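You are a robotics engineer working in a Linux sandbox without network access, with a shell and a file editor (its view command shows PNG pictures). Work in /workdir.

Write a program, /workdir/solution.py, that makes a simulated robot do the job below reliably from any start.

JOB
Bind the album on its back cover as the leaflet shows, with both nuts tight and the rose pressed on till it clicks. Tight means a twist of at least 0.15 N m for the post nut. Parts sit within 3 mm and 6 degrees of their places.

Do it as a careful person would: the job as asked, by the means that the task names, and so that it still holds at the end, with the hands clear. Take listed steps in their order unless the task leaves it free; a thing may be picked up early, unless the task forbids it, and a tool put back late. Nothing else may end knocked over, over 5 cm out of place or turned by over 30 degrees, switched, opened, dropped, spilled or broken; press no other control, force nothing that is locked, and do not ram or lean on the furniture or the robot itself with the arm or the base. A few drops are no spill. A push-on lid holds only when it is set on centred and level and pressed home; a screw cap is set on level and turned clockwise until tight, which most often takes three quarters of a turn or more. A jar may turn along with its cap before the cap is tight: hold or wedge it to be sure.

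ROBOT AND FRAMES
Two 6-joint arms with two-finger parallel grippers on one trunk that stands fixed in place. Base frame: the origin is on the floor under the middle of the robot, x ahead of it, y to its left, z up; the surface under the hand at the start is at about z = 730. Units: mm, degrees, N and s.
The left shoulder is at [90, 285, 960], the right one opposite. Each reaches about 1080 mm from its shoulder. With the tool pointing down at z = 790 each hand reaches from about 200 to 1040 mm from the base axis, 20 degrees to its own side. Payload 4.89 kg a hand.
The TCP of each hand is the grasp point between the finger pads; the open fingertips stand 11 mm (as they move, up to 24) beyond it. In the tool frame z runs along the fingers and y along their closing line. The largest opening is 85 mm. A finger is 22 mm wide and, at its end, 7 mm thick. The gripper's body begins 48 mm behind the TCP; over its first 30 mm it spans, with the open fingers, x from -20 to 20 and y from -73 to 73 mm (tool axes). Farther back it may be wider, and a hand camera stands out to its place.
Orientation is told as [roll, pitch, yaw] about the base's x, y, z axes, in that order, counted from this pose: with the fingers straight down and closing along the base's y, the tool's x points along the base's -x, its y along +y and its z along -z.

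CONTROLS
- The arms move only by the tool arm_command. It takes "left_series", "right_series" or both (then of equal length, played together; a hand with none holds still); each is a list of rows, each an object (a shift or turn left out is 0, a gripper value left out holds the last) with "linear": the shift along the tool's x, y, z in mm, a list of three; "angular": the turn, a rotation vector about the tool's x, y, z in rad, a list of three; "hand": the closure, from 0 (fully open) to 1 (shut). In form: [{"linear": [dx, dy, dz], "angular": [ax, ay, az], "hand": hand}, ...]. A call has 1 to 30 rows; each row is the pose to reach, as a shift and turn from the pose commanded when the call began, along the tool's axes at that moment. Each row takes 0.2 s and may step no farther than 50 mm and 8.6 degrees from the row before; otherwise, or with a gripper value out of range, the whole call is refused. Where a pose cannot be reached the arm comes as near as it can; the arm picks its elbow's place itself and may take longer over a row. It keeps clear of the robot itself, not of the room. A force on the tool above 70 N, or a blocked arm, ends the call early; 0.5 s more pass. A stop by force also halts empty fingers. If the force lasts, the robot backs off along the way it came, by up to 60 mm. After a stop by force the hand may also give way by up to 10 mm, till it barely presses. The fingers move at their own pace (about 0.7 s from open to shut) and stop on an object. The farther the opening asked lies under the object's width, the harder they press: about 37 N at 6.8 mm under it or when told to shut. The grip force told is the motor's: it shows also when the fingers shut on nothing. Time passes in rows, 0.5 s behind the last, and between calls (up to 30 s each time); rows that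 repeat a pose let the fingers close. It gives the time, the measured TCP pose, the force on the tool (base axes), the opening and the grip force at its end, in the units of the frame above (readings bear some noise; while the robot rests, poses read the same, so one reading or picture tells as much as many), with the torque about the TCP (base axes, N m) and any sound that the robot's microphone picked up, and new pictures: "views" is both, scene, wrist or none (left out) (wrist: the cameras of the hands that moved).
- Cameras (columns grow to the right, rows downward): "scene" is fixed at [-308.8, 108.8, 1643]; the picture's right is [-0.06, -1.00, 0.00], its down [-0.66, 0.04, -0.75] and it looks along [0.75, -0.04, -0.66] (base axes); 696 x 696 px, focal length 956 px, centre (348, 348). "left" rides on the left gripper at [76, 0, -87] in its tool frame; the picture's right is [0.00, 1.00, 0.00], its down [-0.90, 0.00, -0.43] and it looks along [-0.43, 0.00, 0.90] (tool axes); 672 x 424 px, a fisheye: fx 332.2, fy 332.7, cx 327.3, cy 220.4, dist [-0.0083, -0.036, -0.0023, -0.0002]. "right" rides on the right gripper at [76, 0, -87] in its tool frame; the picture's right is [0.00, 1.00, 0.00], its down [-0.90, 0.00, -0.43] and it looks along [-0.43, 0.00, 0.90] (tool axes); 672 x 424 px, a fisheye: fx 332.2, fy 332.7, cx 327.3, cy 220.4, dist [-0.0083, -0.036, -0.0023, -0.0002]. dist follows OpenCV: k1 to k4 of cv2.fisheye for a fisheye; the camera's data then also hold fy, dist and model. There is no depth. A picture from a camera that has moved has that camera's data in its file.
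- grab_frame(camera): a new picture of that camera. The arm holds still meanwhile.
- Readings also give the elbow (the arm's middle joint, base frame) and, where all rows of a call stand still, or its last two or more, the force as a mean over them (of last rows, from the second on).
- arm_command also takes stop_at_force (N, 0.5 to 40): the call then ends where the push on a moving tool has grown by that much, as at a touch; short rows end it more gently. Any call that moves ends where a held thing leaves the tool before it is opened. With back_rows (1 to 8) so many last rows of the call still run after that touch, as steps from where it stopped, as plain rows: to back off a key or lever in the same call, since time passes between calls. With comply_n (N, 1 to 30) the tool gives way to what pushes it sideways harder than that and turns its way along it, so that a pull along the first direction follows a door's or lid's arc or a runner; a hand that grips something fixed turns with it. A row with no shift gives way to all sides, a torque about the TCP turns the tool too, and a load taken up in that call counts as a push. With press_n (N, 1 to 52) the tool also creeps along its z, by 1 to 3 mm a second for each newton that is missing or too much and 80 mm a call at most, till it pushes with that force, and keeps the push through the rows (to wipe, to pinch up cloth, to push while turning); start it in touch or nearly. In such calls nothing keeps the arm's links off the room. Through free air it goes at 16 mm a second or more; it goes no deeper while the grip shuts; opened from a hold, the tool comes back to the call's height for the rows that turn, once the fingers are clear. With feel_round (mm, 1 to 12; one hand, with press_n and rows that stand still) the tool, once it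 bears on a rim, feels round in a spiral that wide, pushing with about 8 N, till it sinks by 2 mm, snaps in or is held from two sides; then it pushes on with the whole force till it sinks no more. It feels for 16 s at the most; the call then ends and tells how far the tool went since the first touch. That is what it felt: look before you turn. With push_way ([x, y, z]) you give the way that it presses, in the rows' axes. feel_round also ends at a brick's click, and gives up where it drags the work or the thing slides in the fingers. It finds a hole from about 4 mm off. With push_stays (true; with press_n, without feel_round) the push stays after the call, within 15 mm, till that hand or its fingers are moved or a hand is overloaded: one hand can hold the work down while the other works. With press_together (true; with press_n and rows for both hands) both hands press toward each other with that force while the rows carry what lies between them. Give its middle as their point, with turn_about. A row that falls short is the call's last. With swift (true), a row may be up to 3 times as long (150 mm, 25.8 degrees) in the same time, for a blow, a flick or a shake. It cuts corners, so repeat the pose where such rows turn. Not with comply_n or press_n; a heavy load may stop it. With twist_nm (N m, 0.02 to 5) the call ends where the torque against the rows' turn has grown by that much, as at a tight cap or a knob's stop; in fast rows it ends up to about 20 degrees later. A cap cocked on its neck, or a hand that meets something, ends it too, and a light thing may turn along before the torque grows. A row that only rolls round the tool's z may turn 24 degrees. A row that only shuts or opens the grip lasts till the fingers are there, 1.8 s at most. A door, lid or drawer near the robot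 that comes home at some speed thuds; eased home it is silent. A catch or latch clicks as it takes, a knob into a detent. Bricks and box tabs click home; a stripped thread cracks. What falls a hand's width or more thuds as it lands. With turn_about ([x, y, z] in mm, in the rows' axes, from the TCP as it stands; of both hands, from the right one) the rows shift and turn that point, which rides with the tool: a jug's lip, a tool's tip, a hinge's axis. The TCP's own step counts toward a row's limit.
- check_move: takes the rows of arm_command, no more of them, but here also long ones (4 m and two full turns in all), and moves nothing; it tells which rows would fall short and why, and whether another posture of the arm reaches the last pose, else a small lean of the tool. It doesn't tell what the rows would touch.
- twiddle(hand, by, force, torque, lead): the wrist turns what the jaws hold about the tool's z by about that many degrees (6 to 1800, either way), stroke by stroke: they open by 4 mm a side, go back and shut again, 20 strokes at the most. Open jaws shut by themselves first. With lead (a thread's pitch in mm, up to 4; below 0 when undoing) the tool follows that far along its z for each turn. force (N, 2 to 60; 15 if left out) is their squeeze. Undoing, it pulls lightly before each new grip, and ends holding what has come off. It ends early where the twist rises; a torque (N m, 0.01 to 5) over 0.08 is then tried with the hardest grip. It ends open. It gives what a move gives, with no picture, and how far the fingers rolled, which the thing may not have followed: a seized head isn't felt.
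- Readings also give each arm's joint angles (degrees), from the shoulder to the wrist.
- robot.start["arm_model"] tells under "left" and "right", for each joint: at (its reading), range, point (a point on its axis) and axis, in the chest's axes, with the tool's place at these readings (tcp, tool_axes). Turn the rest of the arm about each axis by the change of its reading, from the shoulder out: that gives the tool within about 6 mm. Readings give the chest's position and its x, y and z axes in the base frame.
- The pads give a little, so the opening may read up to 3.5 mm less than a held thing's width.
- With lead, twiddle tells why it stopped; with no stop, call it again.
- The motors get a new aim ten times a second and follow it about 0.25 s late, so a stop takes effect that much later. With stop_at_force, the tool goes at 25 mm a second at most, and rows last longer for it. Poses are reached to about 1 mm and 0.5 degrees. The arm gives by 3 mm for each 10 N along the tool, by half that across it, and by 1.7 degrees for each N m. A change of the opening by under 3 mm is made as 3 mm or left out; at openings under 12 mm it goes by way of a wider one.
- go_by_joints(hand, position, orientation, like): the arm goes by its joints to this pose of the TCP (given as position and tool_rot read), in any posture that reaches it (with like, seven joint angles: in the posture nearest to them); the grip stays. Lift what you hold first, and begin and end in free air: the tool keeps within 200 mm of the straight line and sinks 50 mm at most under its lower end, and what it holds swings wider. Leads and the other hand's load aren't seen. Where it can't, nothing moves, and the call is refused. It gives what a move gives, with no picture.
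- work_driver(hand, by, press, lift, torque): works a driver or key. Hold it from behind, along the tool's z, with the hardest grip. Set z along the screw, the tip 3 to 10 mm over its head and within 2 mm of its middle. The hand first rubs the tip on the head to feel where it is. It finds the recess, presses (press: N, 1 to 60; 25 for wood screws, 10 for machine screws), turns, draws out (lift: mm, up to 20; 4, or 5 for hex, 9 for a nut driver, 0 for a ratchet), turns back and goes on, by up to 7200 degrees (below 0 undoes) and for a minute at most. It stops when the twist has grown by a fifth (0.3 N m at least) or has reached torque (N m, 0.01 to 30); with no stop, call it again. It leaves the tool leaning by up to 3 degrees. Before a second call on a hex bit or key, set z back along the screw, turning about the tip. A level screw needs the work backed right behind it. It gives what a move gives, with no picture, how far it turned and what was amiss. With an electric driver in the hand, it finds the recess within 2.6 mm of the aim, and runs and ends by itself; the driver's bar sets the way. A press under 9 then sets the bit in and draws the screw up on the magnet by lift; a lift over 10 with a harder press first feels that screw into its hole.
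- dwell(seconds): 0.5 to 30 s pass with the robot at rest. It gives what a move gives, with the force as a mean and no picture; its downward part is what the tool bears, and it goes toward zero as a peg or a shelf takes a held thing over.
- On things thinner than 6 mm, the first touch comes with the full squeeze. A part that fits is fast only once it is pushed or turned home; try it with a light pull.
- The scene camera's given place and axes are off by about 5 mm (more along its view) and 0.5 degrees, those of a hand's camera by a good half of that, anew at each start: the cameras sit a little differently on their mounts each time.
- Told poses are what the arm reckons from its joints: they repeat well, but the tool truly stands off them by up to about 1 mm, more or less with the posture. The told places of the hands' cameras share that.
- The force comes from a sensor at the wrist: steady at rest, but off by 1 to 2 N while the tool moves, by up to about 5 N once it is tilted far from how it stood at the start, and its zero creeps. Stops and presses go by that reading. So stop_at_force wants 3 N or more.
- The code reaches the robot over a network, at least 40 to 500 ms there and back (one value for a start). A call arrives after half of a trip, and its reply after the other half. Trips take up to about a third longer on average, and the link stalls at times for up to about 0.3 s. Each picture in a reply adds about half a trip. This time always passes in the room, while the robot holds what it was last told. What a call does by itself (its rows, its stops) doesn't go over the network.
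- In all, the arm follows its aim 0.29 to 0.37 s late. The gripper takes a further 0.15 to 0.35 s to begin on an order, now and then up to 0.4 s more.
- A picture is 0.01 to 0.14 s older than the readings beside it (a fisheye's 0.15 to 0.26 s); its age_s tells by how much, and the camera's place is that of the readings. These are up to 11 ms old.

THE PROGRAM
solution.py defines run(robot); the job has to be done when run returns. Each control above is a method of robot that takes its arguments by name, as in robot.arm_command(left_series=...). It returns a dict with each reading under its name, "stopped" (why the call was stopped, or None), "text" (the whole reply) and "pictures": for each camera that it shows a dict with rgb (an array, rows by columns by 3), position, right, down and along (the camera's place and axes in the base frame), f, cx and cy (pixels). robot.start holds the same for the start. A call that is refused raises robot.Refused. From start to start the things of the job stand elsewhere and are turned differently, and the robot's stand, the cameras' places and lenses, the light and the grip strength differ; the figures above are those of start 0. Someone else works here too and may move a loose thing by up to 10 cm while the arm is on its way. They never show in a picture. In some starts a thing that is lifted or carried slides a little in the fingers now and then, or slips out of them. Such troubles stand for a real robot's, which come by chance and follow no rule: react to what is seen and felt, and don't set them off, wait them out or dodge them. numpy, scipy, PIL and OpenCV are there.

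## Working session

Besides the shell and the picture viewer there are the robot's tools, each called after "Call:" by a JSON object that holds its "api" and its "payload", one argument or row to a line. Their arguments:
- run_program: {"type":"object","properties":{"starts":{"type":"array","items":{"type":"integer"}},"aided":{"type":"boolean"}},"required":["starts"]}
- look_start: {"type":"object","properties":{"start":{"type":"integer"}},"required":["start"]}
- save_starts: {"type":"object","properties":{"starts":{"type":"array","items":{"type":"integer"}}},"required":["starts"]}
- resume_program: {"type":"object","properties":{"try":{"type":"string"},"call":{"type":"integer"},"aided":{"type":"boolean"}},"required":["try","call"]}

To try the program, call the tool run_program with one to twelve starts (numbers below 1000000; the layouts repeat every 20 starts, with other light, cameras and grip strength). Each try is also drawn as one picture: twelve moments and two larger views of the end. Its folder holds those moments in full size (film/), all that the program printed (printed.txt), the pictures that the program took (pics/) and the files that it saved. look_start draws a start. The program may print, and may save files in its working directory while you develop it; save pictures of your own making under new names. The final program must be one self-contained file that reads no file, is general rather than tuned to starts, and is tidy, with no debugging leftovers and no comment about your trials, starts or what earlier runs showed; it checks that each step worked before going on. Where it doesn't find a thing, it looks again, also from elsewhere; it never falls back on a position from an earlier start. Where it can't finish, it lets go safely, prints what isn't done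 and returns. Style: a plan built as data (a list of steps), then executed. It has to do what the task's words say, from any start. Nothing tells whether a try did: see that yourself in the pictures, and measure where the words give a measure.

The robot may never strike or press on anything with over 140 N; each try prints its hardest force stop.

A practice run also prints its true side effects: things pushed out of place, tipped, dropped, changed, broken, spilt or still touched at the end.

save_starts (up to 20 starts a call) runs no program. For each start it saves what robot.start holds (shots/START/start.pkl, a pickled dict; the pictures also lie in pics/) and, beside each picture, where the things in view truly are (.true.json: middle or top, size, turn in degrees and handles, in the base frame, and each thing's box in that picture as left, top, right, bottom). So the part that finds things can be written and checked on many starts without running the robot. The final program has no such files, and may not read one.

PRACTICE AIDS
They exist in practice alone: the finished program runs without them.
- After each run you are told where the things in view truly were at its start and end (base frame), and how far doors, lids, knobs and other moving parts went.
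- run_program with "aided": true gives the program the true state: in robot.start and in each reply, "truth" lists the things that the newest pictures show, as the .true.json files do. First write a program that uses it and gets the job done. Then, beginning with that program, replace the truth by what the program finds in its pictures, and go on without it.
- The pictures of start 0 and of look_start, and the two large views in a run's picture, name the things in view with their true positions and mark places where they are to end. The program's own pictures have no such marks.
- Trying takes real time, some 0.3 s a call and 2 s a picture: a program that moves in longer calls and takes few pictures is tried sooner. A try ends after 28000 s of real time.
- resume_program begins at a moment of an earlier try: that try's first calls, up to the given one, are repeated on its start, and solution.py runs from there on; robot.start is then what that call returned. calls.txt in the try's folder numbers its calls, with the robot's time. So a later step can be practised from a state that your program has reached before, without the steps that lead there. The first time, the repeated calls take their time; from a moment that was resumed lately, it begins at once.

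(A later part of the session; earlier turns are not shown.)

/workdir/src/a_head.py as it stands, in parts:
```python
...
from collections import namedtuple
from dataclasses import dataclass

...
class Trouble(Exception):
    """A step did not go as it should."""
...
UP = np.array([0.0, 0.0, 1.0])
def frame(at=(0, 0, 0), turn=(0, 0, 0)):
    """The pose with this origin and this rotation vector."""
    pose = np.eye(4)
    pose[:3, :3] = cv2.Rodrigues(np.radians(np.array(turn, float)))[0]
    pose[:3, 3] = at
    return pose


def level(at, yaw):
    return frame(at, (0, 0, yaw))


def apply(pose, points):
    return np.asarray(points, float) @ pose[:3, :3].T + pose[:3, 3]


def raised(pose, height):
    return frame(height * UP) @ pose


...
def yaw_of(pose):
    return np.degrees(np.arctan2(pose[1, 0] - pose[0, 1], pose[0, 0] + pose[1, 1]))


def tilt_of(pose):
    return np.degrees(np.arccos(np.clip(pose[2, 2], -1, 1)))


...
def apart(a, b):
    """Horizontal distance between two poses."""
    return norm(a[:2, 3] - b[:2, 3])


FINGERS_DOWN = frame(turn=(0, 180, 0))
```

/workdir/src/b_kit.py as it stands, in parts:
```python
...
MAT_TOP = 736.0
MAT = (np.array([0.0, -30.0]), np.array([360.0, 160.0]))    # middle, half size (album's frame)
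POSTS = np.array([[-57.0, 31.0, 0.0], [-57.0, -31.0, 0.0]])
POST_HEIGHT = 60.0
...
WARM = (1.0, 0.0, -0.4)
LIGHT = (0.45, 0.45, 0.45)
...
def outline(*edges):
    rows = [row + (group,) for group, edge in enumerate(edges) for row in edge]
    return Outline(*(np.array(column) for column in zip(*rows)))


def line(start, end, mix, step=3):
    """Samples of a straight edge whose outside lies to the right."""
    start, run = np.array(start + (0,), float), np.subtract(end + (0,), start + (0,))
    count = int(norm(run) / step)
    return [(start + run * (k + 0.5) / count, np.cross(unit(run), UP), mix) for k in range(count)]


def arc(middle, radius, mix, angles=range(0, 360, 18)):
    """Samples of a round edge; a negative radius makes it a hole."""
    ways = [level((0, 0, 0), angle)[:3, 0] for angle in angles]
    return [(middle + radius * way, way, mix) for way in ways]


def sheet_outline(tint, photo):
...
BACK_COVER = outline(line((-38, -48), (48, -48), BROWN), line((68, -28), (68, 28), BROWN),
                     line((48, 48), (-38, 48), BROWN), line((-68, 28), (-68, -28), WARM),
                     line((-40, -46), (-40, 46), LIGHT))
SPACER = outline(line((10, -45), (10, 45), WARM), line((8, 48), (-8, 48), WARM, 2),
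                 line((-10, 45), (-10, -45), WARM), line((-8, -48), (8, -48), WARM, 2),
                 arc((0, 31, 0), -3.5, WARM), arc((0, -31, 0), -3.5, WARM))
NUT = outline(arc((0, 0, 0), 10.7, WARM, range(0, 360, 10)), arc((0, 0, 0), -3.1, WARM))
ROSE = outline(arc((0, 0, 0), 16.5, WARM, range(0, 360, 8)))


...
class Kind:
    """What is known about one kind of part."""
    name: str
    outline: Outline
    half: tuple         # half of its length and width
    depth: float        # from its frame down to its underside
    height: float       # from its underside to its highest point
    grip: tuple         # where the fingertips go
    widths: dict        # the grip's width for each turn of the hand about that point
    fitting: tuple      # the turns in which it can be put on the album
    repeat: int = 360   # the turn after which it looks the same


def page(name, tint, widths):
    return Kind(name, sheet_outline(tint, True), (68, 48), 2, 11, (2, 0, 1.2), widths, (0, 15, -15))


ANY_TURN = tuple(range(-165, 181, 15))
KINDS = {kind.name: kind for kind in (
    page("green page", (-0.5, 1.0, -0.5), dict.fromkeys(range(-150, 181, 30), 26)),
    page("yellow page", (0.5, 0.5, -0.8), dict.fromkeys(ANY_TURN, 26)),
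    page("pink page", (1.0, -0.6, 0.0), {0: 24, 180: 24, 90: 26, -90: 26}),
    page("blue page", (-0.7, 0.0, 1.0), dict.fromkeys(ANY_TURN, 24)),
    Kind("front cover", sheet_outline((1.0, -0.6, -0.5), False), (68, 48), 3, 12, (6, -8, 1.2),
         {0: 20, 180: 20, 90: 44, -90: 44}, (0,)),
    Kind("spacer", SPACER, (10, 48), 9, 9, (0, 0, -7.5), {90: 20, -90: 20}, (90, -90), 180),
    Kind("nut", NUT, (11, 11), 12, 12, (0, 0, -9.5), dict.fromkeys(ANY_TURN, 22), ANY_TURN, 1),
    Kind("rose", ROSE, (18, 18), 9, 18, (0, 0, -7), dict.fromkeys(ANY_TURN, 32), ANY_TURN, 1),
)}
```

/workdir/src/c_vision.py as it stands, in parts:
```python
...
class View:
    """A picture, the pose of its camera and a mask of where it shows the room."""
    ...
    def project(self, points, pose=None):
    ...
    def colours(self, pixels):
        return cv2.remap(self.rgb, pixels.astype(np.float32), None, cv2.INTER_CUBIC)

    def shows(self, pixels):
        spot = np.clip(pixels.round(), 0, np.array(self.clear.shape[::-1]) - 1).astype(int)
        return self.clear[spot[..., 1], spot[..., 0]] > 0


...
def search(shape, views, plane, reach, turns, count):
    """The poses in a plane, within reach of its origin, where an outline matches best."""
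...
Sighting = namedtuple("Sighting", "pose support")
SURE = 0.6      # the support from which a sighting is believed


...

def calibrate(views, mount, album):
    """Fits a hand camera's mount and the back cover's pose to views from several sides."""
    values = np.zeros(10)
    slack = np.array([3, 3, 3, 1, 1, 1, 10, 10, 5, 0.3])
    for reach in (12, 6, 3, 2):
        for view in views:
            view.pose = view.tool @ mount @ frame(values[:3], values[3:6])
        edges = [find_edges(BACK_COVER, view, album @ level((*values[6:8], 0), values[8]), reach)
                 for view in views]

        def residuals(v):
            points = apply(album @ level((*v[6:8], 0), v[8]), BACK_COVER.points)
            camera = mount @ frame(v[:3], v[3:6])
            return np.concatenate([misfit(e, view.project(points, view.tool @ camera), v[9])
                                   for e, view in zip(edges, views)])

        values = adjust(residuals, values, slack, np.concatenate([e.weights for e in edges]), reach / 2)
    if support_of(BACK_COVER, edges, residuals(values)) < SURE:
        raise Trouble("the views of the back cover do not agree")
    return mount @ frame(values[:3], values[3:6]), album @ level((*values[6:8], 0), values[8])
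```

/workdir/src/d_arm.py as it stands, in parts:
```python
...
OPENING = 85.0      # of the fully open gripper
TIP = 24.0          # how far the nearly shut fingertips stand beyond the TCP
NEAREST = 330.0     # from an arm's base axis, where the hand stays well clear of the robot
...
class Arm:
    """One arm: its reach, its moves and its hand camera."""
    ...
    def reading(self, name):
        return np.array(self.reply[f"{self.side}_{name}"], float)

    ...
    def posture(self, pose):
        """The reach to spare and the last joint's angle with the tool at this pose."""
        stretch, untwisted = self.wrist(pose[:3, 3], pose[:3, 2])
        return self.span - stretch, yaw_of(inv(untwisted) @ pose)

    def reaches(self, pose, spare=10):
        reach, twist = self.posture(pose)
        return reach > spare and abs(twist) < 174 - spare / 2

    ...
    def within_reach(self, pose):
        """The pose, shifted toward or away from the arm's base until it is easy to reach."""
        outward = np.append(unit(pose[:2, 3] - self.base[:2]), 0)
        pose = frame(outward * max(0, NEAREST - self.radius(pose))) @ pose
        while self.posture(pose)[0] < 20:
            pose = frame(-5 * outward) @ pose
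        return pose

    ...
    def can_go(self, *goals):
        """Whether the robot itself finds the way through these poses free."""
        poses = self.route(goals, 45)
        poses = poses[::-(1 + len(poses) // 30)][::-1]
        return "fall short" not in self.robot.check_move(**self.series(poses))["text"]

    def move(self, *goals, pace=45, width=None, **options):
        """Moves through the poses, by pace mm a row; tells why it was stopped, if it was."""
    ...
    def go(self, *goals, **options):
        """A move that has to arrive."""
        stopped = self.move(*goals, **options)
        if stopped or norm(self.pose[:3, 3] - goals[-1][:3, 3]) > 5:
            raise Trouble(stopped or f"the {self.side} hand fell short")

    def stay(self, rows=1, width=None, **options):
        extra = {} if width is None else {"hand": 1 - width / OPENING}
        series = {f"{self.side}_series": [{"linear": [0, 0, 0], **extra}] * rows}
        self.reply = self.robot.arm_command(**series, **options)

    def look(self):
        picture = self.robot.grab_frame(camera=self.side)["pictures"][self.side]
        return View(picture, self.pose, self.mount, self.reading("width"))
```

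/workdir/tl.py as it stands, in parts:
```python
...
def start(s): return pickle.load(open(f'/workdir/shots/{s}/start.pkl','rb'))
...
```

View /workdir/v/a.png

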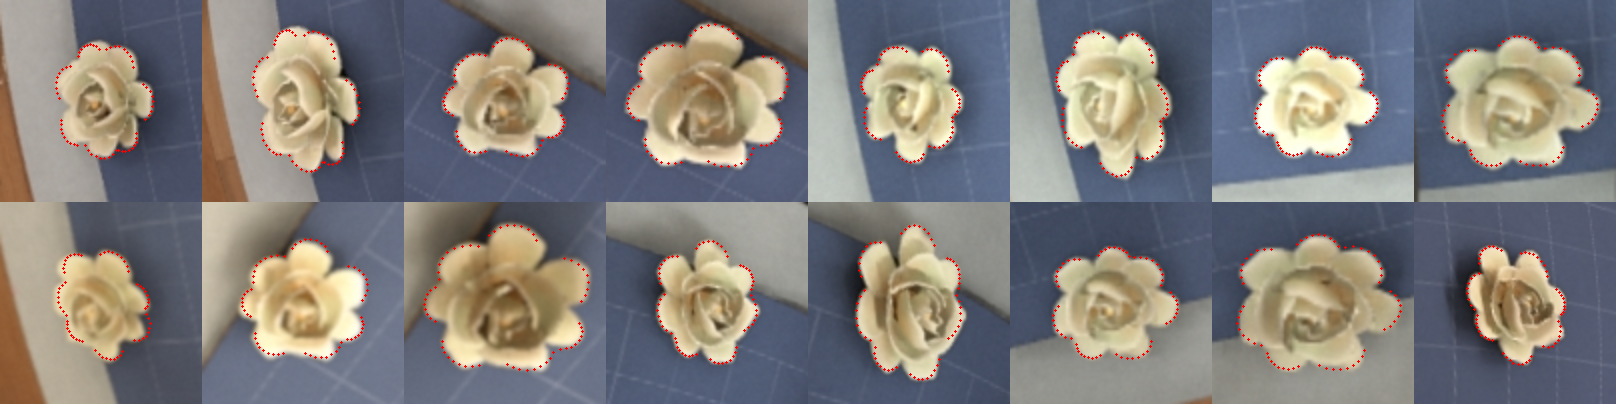

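```bash
cd /workdir; python3 - <<'E'
import re
p='src/b_kit.py';s=open(p).read()
s=s.replace('''                     line((-40, -46), (-40, 46), LIGHT))
SPACER''','''                     line((-40, -46), (-40, 46), LIGHT))
HOLDERS = outline(line((-76.4, -32), (-76.4, -55), WARM) + line((-75, -56.4), (-52, -56.4), WARM),
                  line((52, -56.4), (75, -56.4), WARM) + line((76.4, -55), (76.4, -32), WARM),
                  line((76.4, 32), (76.4, 55), WARM) + line((75, 56.4), (52, 56.4), WARM),
                  line((-52, 56.4), (-75, 56.4), WARM) + line((-76.4, 55), (-76.4, 32), WARM))
SPACER''')
s=s.replace('''ROSE = outline(arc((0, 0, 0), 16.5, WARM, range(0, 360, 8)))
''','''PETALS = ((-5.4, 11.8, 6.5, 112), (6.0, 12.9, 4.7, 62), (10.8, 5.2, 6.4, 18), (9.6, -7.7, 6.0, -38),
          (-0.8, -12.2, 5.0, -93), (-8.2, -7.2, 6.7, -138), (-13.7, 1.7, 5.7, 175))
ROSE = outline(sum((arc((x, y, 0), radius, WARM, range(way - 60, way + 61, 15))
                    for x, y, radius, way in PETALS), []))
''')
i=s.index('    repeat: int = 360')
s=s[:i]+'''    repeat: int = 360   # the turn after which it looks the same
    hue: float = None   # of a sheet's paper, against its spine
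    sure: float = 0.75  # the support from which a sighting of it is believed


def page(name, tint, hue, widths):
    return Kind(name, sheet_outline(tint, True), (68, 48), 2, 11, (2, 0, 1.2), widths,
                (0, 15, -15), hue=hue)


ANY_TURN = tuple(range(-165, 181, 15))
KINDS = {kind.name: kind for kind in (
    page("green page", (-0.5, 1.0, -0.5), 122, dict.fromkeys(range(-150, 181, 30), 26)),
    page("yellow page", (0.5, 0.5, -0.8), 60, dict.fromkeys(ANY_TURN, 26)),
    page("pink page", (1.0, -0.6, 0.0), 295, {0: 24, 180: 24, 90: 26, -90: 26}),
    page("blue page", (-0.7, 0.0, 1.0), 216, dict.fromkeys(ANY_TURN, 24)),
    Kind("front cover", sheet_outline((1.0, -0.6, -0.5), False), (68, 48), 3, 12, (6, -8, 1.2),
         {0: 20, 180: 20, 90: 44, -90: 44}, (0,), hue=343),
    Kind("spacer", SPACER, (10, 48), 9, 9, (0, 0, -7.5), {90: 20, -90: 20}, (90, -90), 180),
    Kind("nut", NUT, (11, 11), 12, 12, (0, 0, -9.5), dict.fromkeys(ANY_TURN, 22), ANY_TURN, 1),
    Kind("rose", ROSE, (18, 18), 11, 18, (0, 0, -9), dict.fromkeys(ANY_TURN, 32), ANY_TURN, sure=0.6),
)}

'''
open(p,'w').write(s)
p='src/c_vision.py';s=open(p).read()
s=s.replace("SURE = 0.6      # the support from which a sighting is believed\n","").replace("< SURE:","< 0.75:")
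s=s.replace('''def calibrate(''','''def hue_off(hue, views, pose):
    """By how many degrees the hue of a sheet at this pose differs from the given one."""
    view = min(views, key=lambda v: norm(v.project(pose[:3, 3]) - (v.picture["cx"], v.picture["cy"])))
    paper = [(x, y, 0) for x in range(-34, 14, 4) for y in (-42, -36, -30, 30, 36, 42)]
    spine = [(x, y, 0) for x in (-62, -52) for y in range(-20, 21, 5)]
    paper, spine = (np.median(view.colours(view.project(apply(pose, [spots])))[0], 0)
                    for spots in (paper, spine))
    seen = cv2.cvtColor((paper / np.maximum(spine, 1))[None, None], cv2.COLOR_RGB2HSV)[0, 0, 0]
    return abs((seen - hue + 180) % 360 - 180)


def recognise(kind, views, plane, reach, count, turns=None):
    """Sightings of a kind of part in or near a plane, the surest first."""
    found = []
    for guess in search(kind.outline, views, plane, reach, turns or (0, kind.repeat), count):
        points = apply(guess, kind.outline.points)
        near = sorted((v for v in views if v.shows(v.project(points)).mean() > 0.4),
                      key=lambda v: apart(v.pose, guess))[:2]
        if not near:
            continue
        rolls = (0, 20, -20) if kind.outline is SPACER else (0,)
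        lean = 10 if max(kind.half) > 20 else 1
        best = max((fit(kind.outline, near, guess @ frame(turn=(0, roll, 0)), 3, lean, (5, 3, 2, 2))
                    for roll in rolls), key=lambda sighting: sighting.support)
        if best.support > kind.sure and (kind.hue is None or hue_off(kind.hue, near, best.pose) < 24):
            found.append(best)
    return sorted(found, key=lambda sighting: -sighting.support)


def calibrate(''')
open(p,'w').write(s)
E
cat > src/e_job.py <<'E'

# ---------------------------------------------------------------- the job

@dataclass(eq=False)
class Part:
    kind: Kind
    pose: np.ndarray


# hold is the part's pose in the tool's frame; direct tells whether it can go straight to its seat.
Grasp = namedtuple("Grasp", "arm hold width direct")

ALBUM_HALF = (77, 57)   # with its corner holders
ROOM = 9.0              # by how much the fingers open wider than what they take


def gap(points, pose, half):
    """The distance, seen from above, from each point to a box; negative inside it."""
    out = abs(apply(inv(level(pose[:3, 3], yaw_of(pose))), points)[..., :2]) - half
    return norm(np.maximum(out, 0), axis=-1) + np.minimum(out.max(-1), 0)


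def fingertips(tool, width):
    return apply(tool, [(x, side * (width / 2 + y), TIP)
                        for x in (-11, 0, 11) for y in (0, 8) for side in (-1, 1)])


def seats_for(kind, seat):
    """The poses in which a part sits rightly on its seat."""
    return [seat @ level((0, 0, 0), turn) for turn in range(0, 360, max(kind.repeat, 15))]


class Job:
    def __init__(self, robot):
        self.robot = robot
        self.arms = [Arm(robot, side) for side in ("right", "left")]
        self.arm = None     # the arm at work; the other one is parked
        self.album = None   # the back cover's pose
        self.stack = 0.0    # the height of what is on the posts
        self.loose = []     # the parts that lie about
        self.wanted = [KINDS[step.part] for step in PLAN if step.part]
        self.held = None    # the part in the hand and its grasp
        self.grasp = None

    # ------------------------------------------------------------ getting about

    def aloft(self, tool):
        """The tool's pose, raised until the fingers and their load clear the posts."""
        lowest = fingertips(tool, 30)[:, 2].min() - (5 if self.held else 0)
        return raised(tool, max(0, self.album[2, 3] + POST_HEIGHT + 10 - lowest))

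    def travel(self, goal, **options):
        self.arm.go(self.aloft(self.arm.pose), self.aloft(goal), goal, **options)

    def park(self, arm):
        high = arm.within_reach(level(arm.base * (1, 1.1, 0) + (400, 0, MAT_TOP + 260), 0) @ FINGERS_DOWN)
        if apart(arm.pose, high) > 5:
            arm.go(raised(arm.pose, max(0, MAT_TOP + 120 - arm.pose[2, 3])), high)

    def use(self, arm):
        """Makes this the arm at work, with the other one out of its way."""
        if arm is not self.arm:
            for other in self.arms:
                if other is not arm:
                    self.park(other)
            self.arm = arm
        if arm.album is None:
            self.measure_album()
        self.album = arm.album

    def look_from(self, x, y, height, turn=0):
        """A picture with the hand over this spot of the album's frame, or as near as it gets."""
        for extra in (0, 30, -30):
            pose = self.arm.within_reach(self.album @ level((x, y, height), turn + extra) @ FINGERS_DOWN)
            if self.arm.reaches(pose):
                break
        self.travel(pose, width=OPENING)
        return self.arm.look()

    # ------------------------------------------------------------ finding things

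    def overviews(self):
        """Pictures of the table: those at hand first, then new ones from elsewhere."""
        pictures = self.robot.start["pictures"]
        yield View(pictures["scene"])
        for arm in self.arms:
            yield View(pictures[arm.side])
        for arm in self.arms:
            self.park(arm)
        yield View(self.robot.grab_frame(camera="scene")["pictures"]["scene"])
        for arm in self.arms:
            yield arm.look()
            arm.go(frame((100, -0.8 * arm.base[1], 0)) @ arm.pose)
            yield arm.look()
            self.park(arm)

    def find_album(self):
        for view in self.overviews():
            for guess in search(HOLDERS, [view], frame((650, 0, MAT_TOP + 3)), (450, 900), (0, 180), 6):
                holders = fit(HOLDERS, [view], guess, 1, 0.1, (4, 3, 2))
                covers = [fit(BACK_COVER, [view], holders.pose @ level((0, 0, 0), turn), 1, 0.1, (3, 2))
                          for turn in (0, 180)]
                cover = max(covers, key=lambda sighting: sighting.support)
                if holders.support > 0.6 and cover.support > 0.8 and hue_off(12, [view], cover.pose) < 20:
                    return level(cover.pose[:3, 3], yaw_of(cover.pose))
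        raise Trouble("the back cover is nowhere to be seen")

    def feel_height(self, spot, lowest):
        """Lowers the shut fingers from over the posts onto a spot; tells the height they meet."""
        arm = self.arm
        goal = self.album @ level((*spot, lowest + TIP), 0) @ FINGERS_DOWN
        self.travel(self.aloft(goal), width=4)
        touched = arm.move(goal, pace=4, stop_at_force=5)
        height = arm.pose[2, 3] - TIP - self.album[2, 3]
        arm.go(self.aloft(goal))
        if not touched:
            raise Trouble("the fingers met nothing on the album")
        return height

    def measure_album(self):
        """Has the arm at work measure the back cover, and its own camera against it."""
        arm = self.arm
        view = self.look_from(0, 0, 160)
        guesses = search(BACK_COVER, [view], self.album, (45, 45), (-12, 13), 3)
        best = max((fit(BACK_COVER, [view], guess, 1, 0.1) for guess in guesses),
                   key=lambda sighting: sighting.support, default=Sighting(None, 0))
        if best.support < 0.6:
            raise Trouble("the back cover is not under the hand")
        self.album = level(best.pose[:3, 3], yaw_of(best.pose))
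        self.album = raised(self.album, self.feel_height((5, 0), -12))
        spots = ((0, -40, 96, 0), (0, 40, 96, 0), (-57, 0, 96, -90), (-57, 0, 96, 90), (0, 0, 96, 180))
        views = [view] + [self.look_from(*spot) for spot in spots]
        arm.mount, arm.album = calibrate(views, arm.mount, self.album)

    def is_new(self, kind, pose):
        """Whether a sighting is neither a known part, nor a piece of one, nor a part in place."""
        if kind.hue is None and apart(pose, self.album @ frame((-57, 0, 0))) < 12:
            return False
        if kind.outline is NUT and min(apart(pose, self.album @ frame(post)) for post in POSTS) < 15:
            return False
        for part in self.loose:
            likenesses = [part.pose]
            if part.kind.hue is not None:
                likenesses.append(part.pose @ frame((-57, 0, 0)))
            if any(apart(pose, likeness) < 10 for likeness in likenesses):
                return False
        return True

    def note(self, kind, views, spot, reach, height=0.0):
        """Adds the parts of a kind that lie around a spot, so high over the mat, to the known ones."""
        plane = level((*spot[:2, 3], self.album[2, 3] - 3 + kind.depth + height), yaw_of(self.album))
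        for sighting in recognise(kind, views, plane, reach, 3 * self.wanted.count(kind) + 4):
            missing = self.wanted.count(kind) - len(self.known(kind))
            if missing > 0 and self.is_new(kind, sighting.pose):
                self.loose.append(Part(kind, sighting.pose))

    def known(self, kind):
        return [part for part in self.loose if part.kind is kind]

    def survey(self, rows=(-30,), height=200):
        """Looks the whole mat over and notes where the loose parts are."""
        views = [self.look_from(x, y, height) for y in rows for x in (390, 220, 50, -120, -290)]
        self.loose = []
        for kind in KINDS.values():
            if kind in self.wanted:
                self.note(kind, views, self.album @ frame((*MAT[0], 0)), MAT[1] + 100)

    def get_ready(self, step):
        self.album = self.find_album()
        ends = [self.album @ frame((x, 0, 0)) for x in (-300, 0, 300)]
        self.use(min(self.arms, key=lambda arm: max(map(arm.radius, ends))))
        self.survey()

    # ------------------------------------------------------------ taking things

    def crowding(self, points, but):
        """The least distance from each point to the album and to the other loose parts."""
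        boxes = [(part.pose, part.kind.half) for part in self.loose if part is not but]
        return np.min([gap(points, *box) for box in boxes + [(self.album, ALBUM_HALF)]], 0)

    def grasps(self, part, seat):
        """The ways to take a part that are within reach, each with its cost, the best first."""
        kind, options = part.kind, []
        arms = [arm for arm in self.arms if arm.reaches(raised(self.album, 100) @ FINGERS_DOWN)]
        shifts = (0, 20, -20, 36, -36) if kind.outline is SPACER else (0,)
        for arm, turn, shift, lean in product(arms, kind.widths, shifts, (0, 8, -8, 16, -16, 24, 32, 40)):
            hold = inv(level(np.add(kind.grip, (0, shift, 11 * abs(np.sin(np.radians(lean))))), turn)
                       @ FINGERS_DOWN @ frame(turn=(0, lean, 0)) @ frame((0, 0, -TIP)))
            tool = part.pose @ inv(hold)
            if not (arm.reaches(tool) and arm.reaches(raised(tool, 80))):
                continue
            direct = (turn in kind.fitting and lean == shift == 0
                      and any(arm.reaches(pose @ inv(hold), 20) for pose in seats_for(kind, seat)))
            room = self.crowding(fingertips(tool, kind.widths[turn] + ROOM), part).min()
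            camera_out = apply(inv(self.album) @ tool, (100, 0, -87))[1] - 180
            cost = (40 * (not direct) + abs(lean) + (lean < 0) * 6 + abs(shift) / 4
                    + 25 * np.clip(3 - room, 0, 6) + max(0, camera_out) + 4 * (arm is not self.arm)
                    + max(0, 40 - arm.posture(tool)[0]) / 4 + abs(arm.posture(tool)[1]) / 100
                    + max(0, NEAREST - 30 - arm.radius(tool @ frame((0, 0, -150)))))
            if kind.hue is not None:
                cost += min(abs(turn), 10)
            options.append((cost, Grasp(arm, hold, kind.widths[turn], direct)))
        return sorted(options, key=lambda option: option[0])

    def choose(self, kind, seat):
        """The part of this kind that is easiest to take, and how."""
        if not self.known(kind):
            self.survey()
        if not self.known(kind):
            self.survey((-150, 70), 150)
        if not self.known(kind):
            raise Trouble(f"no loose {kind.name} is to be seen")
        options = [(cost, part, grasp) for part in self.known(kind)
                   for cost, grasp in self.grasps(part, seat)]
        for _, part, grasp in sorted(options, key=lambda option: option[0])[:80]:
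            self.use(grasp.arm)
            tool = part.pose @ inv(grasp.hold)
            if self.arm.can_go(self.aloft(self.arm.pose), raised(tool, 80), raised(tool, -3)):
                return part, grasp
        raise Trouble(f"the {kind.name} is out of reach")

    def follow(self, part, views):
        """Updates a part's pose from close pictures; tells whether it is still where it was."""
        kind, before = part.kind, part.pose
        found = recognise(kind, views, before, (12, 12), 2, (-8, 9) if kind.repeat > 1 else None)
        if found:
            part.pose = found[0].pose
            if tilt_of(part.pose) < 2.5:
                part.pose = level(part.pose[:3, 3], yaw_of(part.pose))
            return True
        self.loose.remove(part)
        x, y, _ = (inv(self.album) @ before)[:3, 3]
        views = [self.look_from(x + along, np.clip(y, -200, 100), 170) for along in (110, -40)]
        self.note(kind, views, before, (130, 130))
        return False

    def take(self, part, grasp):
        """Picks a part up; tells whether it was there to be taken."""
        arm = self.arm

        def backed_off(distance):
            return part.pose @ inv(grasp.hold) @ frame((0, 0, -distance))

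        self.travel(self.aloft(backed_off(70)), width=max(grasp.width + ROOM, 60))
        far = arm.look()
        if not self.follow(part, [far]):
            return False
        arm.go(backed_off(25), pace=20, width=grasp.width + ROOM)
        if not self.follow(part, [far, arm.look()]):
            return False
        arm.move(backed_off(0), pace=5, stop_at_force=6)
        if arm.pose[2, 3] > backed_off(0)[2, 3] + 2.5:
            raise Trouble(f"the fingers met something over the {part.kind.name}")
        arm.stay(width=0)
        if abs(arm.reading("width") - grasp.width + 1.5) > 5:
            raise Trouble(f"the fingers missed the {part.kind.name}")
        self.held, self.grasp = part, grasp._replace(hold=inv(arm.pose) @ part.pose)
        arm.go(raised(arm.pose, 8), self.aloft(arm.pose), pace=20)
        self.check_hold()
        return True

    def check_hold(self):
        """Sees how the held part sits in the fingers."""
        kind, view = self.held.kind, self.arm.look()
        guess = view.tool @ self.grasp.hold
        lift, lean = (3, 10) if max(kind.half) > 20 else (0.3, 0.5)
        best = fit(kind.outline, [view], guess, lift, lean)
        if best.support < 0.85:
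            turns = (-20, 21) if kind.repeat > 1 else (0, 1)
            others = [fit(kind.outline, [view], other, lift, lean)
                      for other in search(kind.outline, [view], guess, (14, 14), turns, 2)]
            best = max([best] + others, key=lambda sighting: sighting.support)
        if best.support < 0.42:
            raise Trouble(f"the {kind.name} is not seen in the hand")
        self.grasp = self.grasp._replace(hold=inv(view.tool) @ best.pose)

    def carrying(self, pose):
        """The tool's pose that brings the held part to this pose."""
        return pose @ inv(self.grasp.hold)

    def held_pose(self):
        return self.arm.pose @ self.grasp.hold

    def release(self):
        self.held.pose = self.held_pose()
        self.arm.stay(width=self.grasp.width + ROOM)
        self.held = None
        self.arm.go(self.aloft(self.arm.pose @ frame((0, 0, -15))), pace=20)

    def free_places(self, part):
        """Poses on the mat where the part would lie clear of everything, the nearest first."""
        kind, here = part.kind, inv(self.album) @ part.pose
        spans = [np.linspace(-half, half, int(half / 8) + 2) for half in np.maximum(kind.half, 28)]
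        body = np.array([(x, y, 0) for x, y in product(*spans)])
        spots = np.array([(x, y, kind.depth - 3) for x, y in product(
            *(np.arange(middle - half, middle + half, 15) for middle, half in zip(*MAT)))])
        places = []
        for turn in range(-180, 180, 20):
            yaw = yaw_of(here) + turn
            points = spots[:, None] + apply(level((0, 0, 0), yaw), body)
            on_mat = gap(points, frame((*MAT[0], 0)), MAT[1]).max(1) < 0
            room = self.crowding(apply(self.album, points), part).min(1)
            places += [(norm(spot - here[:3, 3]) + abs(turn) / 2, self.album @ level(spot, yaw))
                       for spot in spots[on_mat & (room > 8)]]
        return [pose for _, pose in sorted(places, key=lambda place: place[0])]

    def set_down(self):
        """Lays the held part on a free spot where the arm can take it from straight above."""
        arm, kind = self.arm, self.held.kind
        for place in self.free_places(self.held):
            tool = self.carrying(place)
            again = [place @ level(np.add(kind.grip, TIP * UP), turn) @ FINGERS_DOWN
                     for turn in kind.fitting[:2] if turn in kind.widths]
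            if (arm.radius(place) > NEAREST and arm.reaches(tool) and arm.reaches(self.aloft(tool))
                    and any(arm.reaches(pose, 35) for pose in again)
                    and arm.can_go(self.aloft(arm.pose), self.aloft(tool), tool)):
                self.travel(raised(tool, 12), pace=25)
                arm.move(raised(tool, -0.5), pace=3, stop_at_force=5)
                return self.release()
        raise Trouble(f"there is no room to set the {kind.name} down")

    def fetch(self, kind, seat):
        """Gets a part into the hand, held so that it can be put on its seat (album's frame)."""
        for _ in range(8):
            if self.take(*self.choose(kind, self.album @ seat)):
                if self.grasp.direct and tilt_of(FINGERS_DOWN @ self.grasp.hold) < 6:
                    return
                self.set_down()
        raise Trouble(f"the {kind.name} could not be taken")

    # ------------------------------------------------------------ the steps

    def line_up(self, goal):
        """Brings the held part down onto a pose in short steps, until it is exactly over it."""
        for _ in range(4):
            self.arm.go(self.carrying(raised(goal, 2.5)))
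            self.arm.go(self.carrying(goal))
            marks = self.held.kind.outline.points
            if norm((apply(self.held_pose(), marks) - apply(goal, marks))[:, :2], axis=1).mean() < 0.35:
                return

    def done_with(self, part):
        self.loose.remove(part)
        self.wanted.remove(part.kind)

    def thread(self, step):
        """Puts a sheet or a spacer over both posts and down onto the stack."""
        kind = KINDS[step.part]
        place = frame((*step.spot, self.stack + kind.depth))
        self.fetch(kind, place)
        arm, part = self.arm, self.held
        seat = min(seats_for(kind, self.album @ place),
                   key=lambda pose: abs(arm.posture(self.carrying(pose))[1]))
        entry = raised(seat, POST_HEIGHT - self.stack)
        self.travel(self.carrying(raised(entry, 7)), pace=30)
        for _ in range(4):
            self.check_hold()
            self.line_up(raised(entry, 1.5))
            arm.move(self.carrying(raised(entry, -8)), pace=2, stop_at_force=5)
            self.check_hold()
            holes = apply(self.held_pose() @ inv(seat) @ self.album, POSTS + place[2, 3] * UP)
            if holes[:, 2].max() < entry[2, 3] - 5:
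                break
            arm.go(raised(arm.pose, 12), pace=6)
        else:
            raise Trouble(f"the {kind.name} does not go over the posts")
        arm.move(self.carrying(raised(seat, 5)), pace=5, stop_at_force=8)
        arm.move(self.carrying(raised(seat, -0.5)), pace=2, stop_at_force=5)
        if abs(self.held_pose()[2, 3] - seat[2, 3]) > 3:
            raise Trouble(f"the {kind.name} sticks on the posts")
        self.release()
        self.done_with(part)
        self.stack += kind.depth

    def recover(self):
        """Frees the hand after a mishap."""
        if self.arm is None:
            return
        if self.held and self.arm.reading("width") > 10:
            self.set_down()
        if self.held:
            here = self.held_pose()
            self.held.pose = level((*here[:2, 3], self.album[2, 3] - 3 + self.held.kind.depth), yaw_of(here))
            self.held = None
        self.arm.stay(width=min(OPENING, max(30, self.arm.reading("width") + ROOM)))
        self.arm.go(self.aloft(self.arm.pose), pace=20)


Step = namedtuple("Step", "action part spot", defaults=(None, None))

PLAN = [
    Step(Job.get_ready),
    Step(Job.thread, "green page", (0, 0)),
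    Step(Job.thread, "spacer", (-57, 0)),
    Step(Job.thread, "yellow page", (0, 0)),
    Step(Job.thread, "spacer", (-57, 0)),
    Step(Job.thread, "pink page", (0, 0)),
    Step(Job.thread, "spacer", (-57, 0)),
    Step(Job.thread, "blue page", (0, 0)),
    Step(Job.thread, "spacer", (-57, 0)),
    Step(Job.thread, "front cover", (0, 0)),
    Step(None, "nut", (-57, 31)),
    Step(None, "nut", (-57, -31)),
    Step(None, "rose", (46, 26)),
]


def run(robot):
    job = Job(robot)
    for step in PLAN[:10]:
        for attempt in range(4):
            try:
                step.action(job, step)
                break
            except Trouble as trouble:
                print("Trouble:", trouble)
                job.recover()
        else:
            return
E
sed -i 's/^from dataclasses import dataclass/from dataclasses import dataclass\nfrom itertools import product/' src/a_head.py
cat > dev/trace.py <<'E'

# ======== development tracing (not part of the final program)
import pickle, time as _time
np.set_printoptions(precision=2, suppress=True, linewidth=200)
_LOG=[]; _T=[]; _N=[0]; _JOB=[]
def tr(*a): _T.append('[%d] '%_N[0]+' '.join(str(x) for x in a))
def ps(T): return '(%.2f %.2f %.2f|%.1f %.1f %.1f)'%(*T[:3,3],*Rotation.from_matrix(T[:3,:3]).as_euler('xyz',degrees=True))
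class _Spy:
    def __init__(s,r): s._r=r; s.start=r.start; s.Refused=r.Refused
    def __getattr__(s,n):
        f=getattr(s._r,n)
        def g(**k):
            _N[0]+=1; r=f(**k)
            if n in('twiddle',) or r.get('stopped') or 'press_n' in k or 'twist_nm' in k or 'sound' in r['text'] or 'heard' in r['text']:
                h=k.get('hand') or ('left' if 'left_series' in k else 'right')
                tr('  >',n,{a:b for a,b in k.items() if 'series' not in a},r.get(h+'_position'),r.get(h+'_wrist_force'),r.get(h+'_torque'),r.get(h+'_width'),[l for l in r['text'].split('\n') if not l.startswith(('left_','right_','chest','clock')) and 'joints allow' not in l])
            return r
        return g
def _wrap(cls,name,after):
    f=getattr(cls,name)
    def g(self,*a,**k):
        r=f(self,*a,**k); after(self,r,*a); return r
    setattr(cls,name,g)
def _look(s,v):
    j=_JOB[0]
    _LOG.append(dict(n=_N[0],side=s.side,pic={**v.picture,'rgb':cv2.imencode('.png',v.picture['rgb'])[1]},tool=v.tool,mount=s.mount,width=s.reading('width'),album=j.album,held=j.held and j.held.kind.name,hold=j.grasp and j.grasp.hold,stack=j.stack))
_wrap(Arm,'look',_look)
_wrap(Job,'__init__',lambda s,r,*a:_JOB.append(s))
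_wrap(Job,'measure_album',lambda s,r:tr('cal',s.arm.side,ps(s.arm.album),ps(s.arm.mount)))
_wrap(Job,'survey',lambda s,r,*a:tr('survey',*[p.kind.name[:3]+ps(p.pose) for p in s.loose]))
_wrap(Job,'choose',lambda s,r,*a:tr('CHOOSE',r[0].kind.name,r[1].arm.side,'direct' if r[1].direct else 'relay',ps(FINGERS_DOWN@r[1].hold)))
_S=[]
_fit=fit
def fit(*a,**k):
    r=_fit(*a,**k); _S.append(r.support); return r
def _sup():
    m=max(_S[-8:],default=0); _S.clear(); return 's%.2f'%m
_wrap(Job,'follow',lambda s,r,p,v:tr('  follow',r,ps(p.pose),_sup()))
_wrap(Job,'check_hold',lambda s,r:tr('  hold',ps(FINGERS_DOWN@s.grasp.hold),_sup(),'w',s.arm.reading('width'),'F',s.arm.reading('wrist_force'),'at',ps(inv(s.album)@s.held_pose())))
_wrap(Job,'line_up',lambda s,r,g:tr('  lined',ps(inv(g)@s.held_pose())))
_wrap(Job,'feel_height',lambda s,r,*a:tr('  felt',a,'%.2f'%r))
_STATE={}
def _done(s,r,p):
    tr('DONE',p.kind.name,ps(inv(s.album)@p.pose))
    _STATE[_N[0]]=dict(arm=s.arm.side,arms={a.side:(a.mount,a.album) for a in s.arms},album=s.album,stack=s.stack,loose=[(q.kind.name,q.pose) for q in s.loose],wanted=[k.name for k in s.wanted])
_wrap(Job,'done_with',_done)
_print=print
def print(*a): tr('PRINT',*a); _print('[%d]'%_N[0],*[str(x)[:150] for x in a])
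def restore(job,st):
    for a in job.arms:
        m,al=st['arms'][a.side]; a.mount=np.array(m); a.album=None if al is None else np.array(al)
        if a.side==st['arm']: job.arm=a
    job.album=np.array(st['album']);job.stack=st['stack'];job.loose=[Part(KINDS[n],np.array(p)) for n,p in st['loose']];job.wanted=[KINDS[n] for n in st['wanted']]
_run=run
def run(robot):
    t0=_time.process_time()
    try: globals().get('experiment',_run)(_Spy(robot))
    finally:
        tr('cpu',_time.process_time()-t0)
        open('trace.txt','w').write('\n'.join(_T)+'\n'); pickle.dump(dict(log=_LOG,state=_STATE),open('log.pkl','wb'))
E
cat > build.sh <<'E'
#!/bin/sh
cd /workdir; cat src/a_head.py src/b_kit.py src/c_vision.py src/d_arm.py src/e_job.py > core.py; cat core.py "$@" > solution.py; python3 -c "import solution"
E
chmod +x build.sh; ./build.sh dev/trace.py; python3 - <<'E'
import sys;sys.path.insert(0,'/workdir')
from core import *; from tl import *
import time
for s in range(20):
    class R: start=start(s)
    j=Job(R);t0=time.time();o=[]
    for c in('scene','right','left'):
        j.overviews=lambda:[View(R.start['pictures'][c])]
        try: A=j.find_album();o.append('%s %d %d %.0f'%(c,*A[:2,3],yaw_of(A)))
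        except Trouble: o.append(c+' -')
    print(s,o)
E
```

```text
0 ['scene -', 'right 763 8 -45', 'left 765 10 -45']
1 ['scene 740 40 -45', 'right 726 46 -45', 'left 725 52 -45']
2 ['scene 738 -94 -45', 'right 723 -94 -45', 'left 735 -87 -44']
3 ['scene 766 -52 -45', 'right 760 -59 -45', 'left 761 -52 -45']
4 ['scene 438 -539 -90', 'right 450 -532 -90', 'left 452 -530 -90']
5 ['scene 454 -523 -90', 'right 446 -529 -90', 'left -']
6 ['scene 451 -529 -90', 'right 446 -535 -90', 'left 447 -530 -90']
7 ['scene 502 -490 -90', 'right 501 -479 -90', 'left 499 -478 -90']
8 ['scene 725 -27 -45', 'right 726 -25 -45', 'left 728 -21 -45']
9 ['scene 767 7 -45', 'right -', 'left 760 11 -45']
10 ['scene 724 -87 -44', 'right 725 -91 -45', 'left 725 -91 -45']
11 ['scene 507 -485 -90', 'right 494 -480 -90', 'left 498 -483 -90']
12 ['scene 772 86 -45', 'right 758 85 -45', 'left -']
13 ['scene 730 53 -45', 'right 725 49 -45', 'left 725 45 -45']
14 ['scene 451 -434 -90', 'right 444 -440 -90', 'left 444 -431 -90']
15 ['scene 717 -99 -45', 'right 726 -92 -45', 'left 726 -92 -45']
16 ['scene 737 -28 -45', 'right 728 -23 -45', 'left 724 -19 -45']
17 ['scene 765 -71 -45', 'right 762 -57 -45', 'left 764 -56 -45']
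18 ['scene 491 -473 -90', 'right 501 -485 -90', 'left 494 -482 -90']
19 ['scene 763 8 -45', 'right 759 14 -45', 'left 767 17 -45']
```

Call:
{"api": "run_program", "payload": {
  "starts": [0,4]
}}

```text
start 0: the program ran to its end; ended at 486 s after 309 calls; force stops 0; side effects: none; picture: runs/006_start0/film.png
truly, at the start (base frame, mm): green album page middle [593.0, 335.0, 742.0], turned 79.0 degrees; spine spacer middle [665.0, 146.0, 740.0], turned 36.0 degrees; yellow album page middle [912.0, -226.0, 742.0], turned -49.0 degrees; spine spacer middle [878.0, 4.0, 740.0], turned -139.0 degrees; pink album page middle [1039.0, -155.0, 742.0], turned 137.0 degrees; spine spacer middle [594.0, 57.0, 740.0], turned -48.0 degrees; blue album page middle [523.0, 163.0, 742.0], turned -48.0 degrees; spine spacer middle [806.0, -156.0, 740.0], turned -39.0 degrees; front cover middle [662.0, -79.0, 742.0], turned -24.0 degrees; post nut middle [683.0, 247.0, 742.0], turned 51.0 degrees; post nut middle [404.0, 153.0, 742.0], turned -93.0 degrees; cover rose middle [795.0, -265.0, 745.0], turned 76.0 degrees; album project board middle [742.0, -7.0, 735.0], turned -45.0 degrees; back cover middle [764.0, 14.0, 767.0], turned -45.0 degrees
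truly, at the end (base frame, mm): green album page middle [763.0, 15.0, 746.0], turned -45.0 degrees; spine spacer middle [722.0, 55.0, 747.0], turned 135.0 degrees; yellow album page middle [763.0, 15.0, 757.0], turned -45.0 degrees; spine spacer middle [723.0, 54.0, 781.0], turned 135.0 degrees; pink album page middle [763.0, 15.0, 768.0], turned -45.0 degrees; spine spacer middle [723.0, 54.0, 758.0], turned -45.0 degrees; blue album page middle [764.0, 16.0, 779.0], turned -44.0 degrees; spine spacer middle [724.0, 55.0, 769.0], turned -45.0 degrees; front cover middle [764.0, 15.0, 791.0], turned -45.0 degrees; post nut middle [683.0, 247.0, 742.0], turned 51.0 degrees; post nut middle [404.0, 153.0, 742.0], turned -94.0 degrees; cover rose middle [796.0, -265.0, 745.0], turned 76.0 degrees; back cover middle [763.0, 14.0, 767.0], turned -45.0 degrees; album project board middle [742.0, -7.0, 735.0], turned -45.0 degrees; album leaflet middle [1024.0, 203.0, 863.0], turned -51.0 degrees

start 4: the program ran to its end; ended at 607 s after 430 calls; force stops 0; side effects: none; picture: runs/006_start4/film.png
truly, at the start (base frame, mm): green album page middle [551.0, -242.0, 742.0], turned 33.0 degrees; spine spacer middle [500.0, -380.0, 740.0], turned -86.0 degrees; yellow album page middle [355.0, -844.0, 742.0], turned 10.0 degrees; spine spacer middle [530.0, -508.0, 740.0], turned 12.0 degrees; pink album page middle [518.0, -835.0, 742.0], turned -88.0 degrees; spine spacer middle [286.0, -354.0, 740.0], turned 172.0 degrees; blue album page middle [385.0, -255.0, 742.0], turned -93.0 degrees; spine spacer middle [319.0, -683.0, 740.0], turned -110.0 degrees; front cover middle [320.0, -530.0, 742.0], turned -89.0 degrees; post nut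 middle [295.0, -240.0, 742.0], turned -90.0 degrees; post nut middle [295.0, -188.0, 742.0], turned 137.0 degrees; cover rose middle [271.0, -751.0, 745.0], turned 75.0 degrees; back cover middle [450.0, -530.0, 767.0], turned -90.0 degrees; album project board middle [420.0, -530.0, 735.0], turned -90.0 degrees; album leaflet middle [757.0, -560.0, 863.0], turned -83.0 degrees
truly, at the end (base frame, mm): green album page middle [449.0, -529.0, 746.0], turned -90.0 degrees; spine spacer middle [450.0, -473.0, 747.0], turned -90.0 degrees; yellow album page middle [450.0, -529.0, 757.0], turned -90.0 degrees; spine spacer middle [530.0, -508.0, 740.0], turned 12.0 degrees; pink album page middle [518.0, -835.0, 742.0], turned -88.0 degrees; spine spacer middle [286.0, -354.0, 740.0], turned 172.0 degrees; blue album page middle [385.0, -255.0, 742.0], turned -93.0 degrees; spine spacer middle [449.0, -472.0, 759.0], turned -90.0 degrees; front cover middle [320.0, -530.0, 742.0], turned -89.0 degrees; post nut middle [295.0, -240.0, 742.0], turned -90.0 degrees; post nut middle [295.0, -188.0, 742.0], turned 137.0 degrees; cover rose middle [271.0, -751.0, 745.0], turned 75.0 degrees; folded yellow t-shirt middle [455.0, -1055.0, 761.0], turned -89.0 degrees; folded yellow t-shirt middle [465.0, -1050.0, 740.0], turned -91.0 degrees; back cover middle [450.0, -530.0, 767.0], turned -90.0 degrees; album project board middle [420.0, -530.0, 735.0], turned -90.0 degrees
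[85] Trouble: the yellow page sticks on the posts
[206] Trouble: the pink page could not be taken
[280] Trouble: the pink page could not be taken
[354] Trouble: the pink page could not be taken
[428] Trouble: the pink page could not be taken
```

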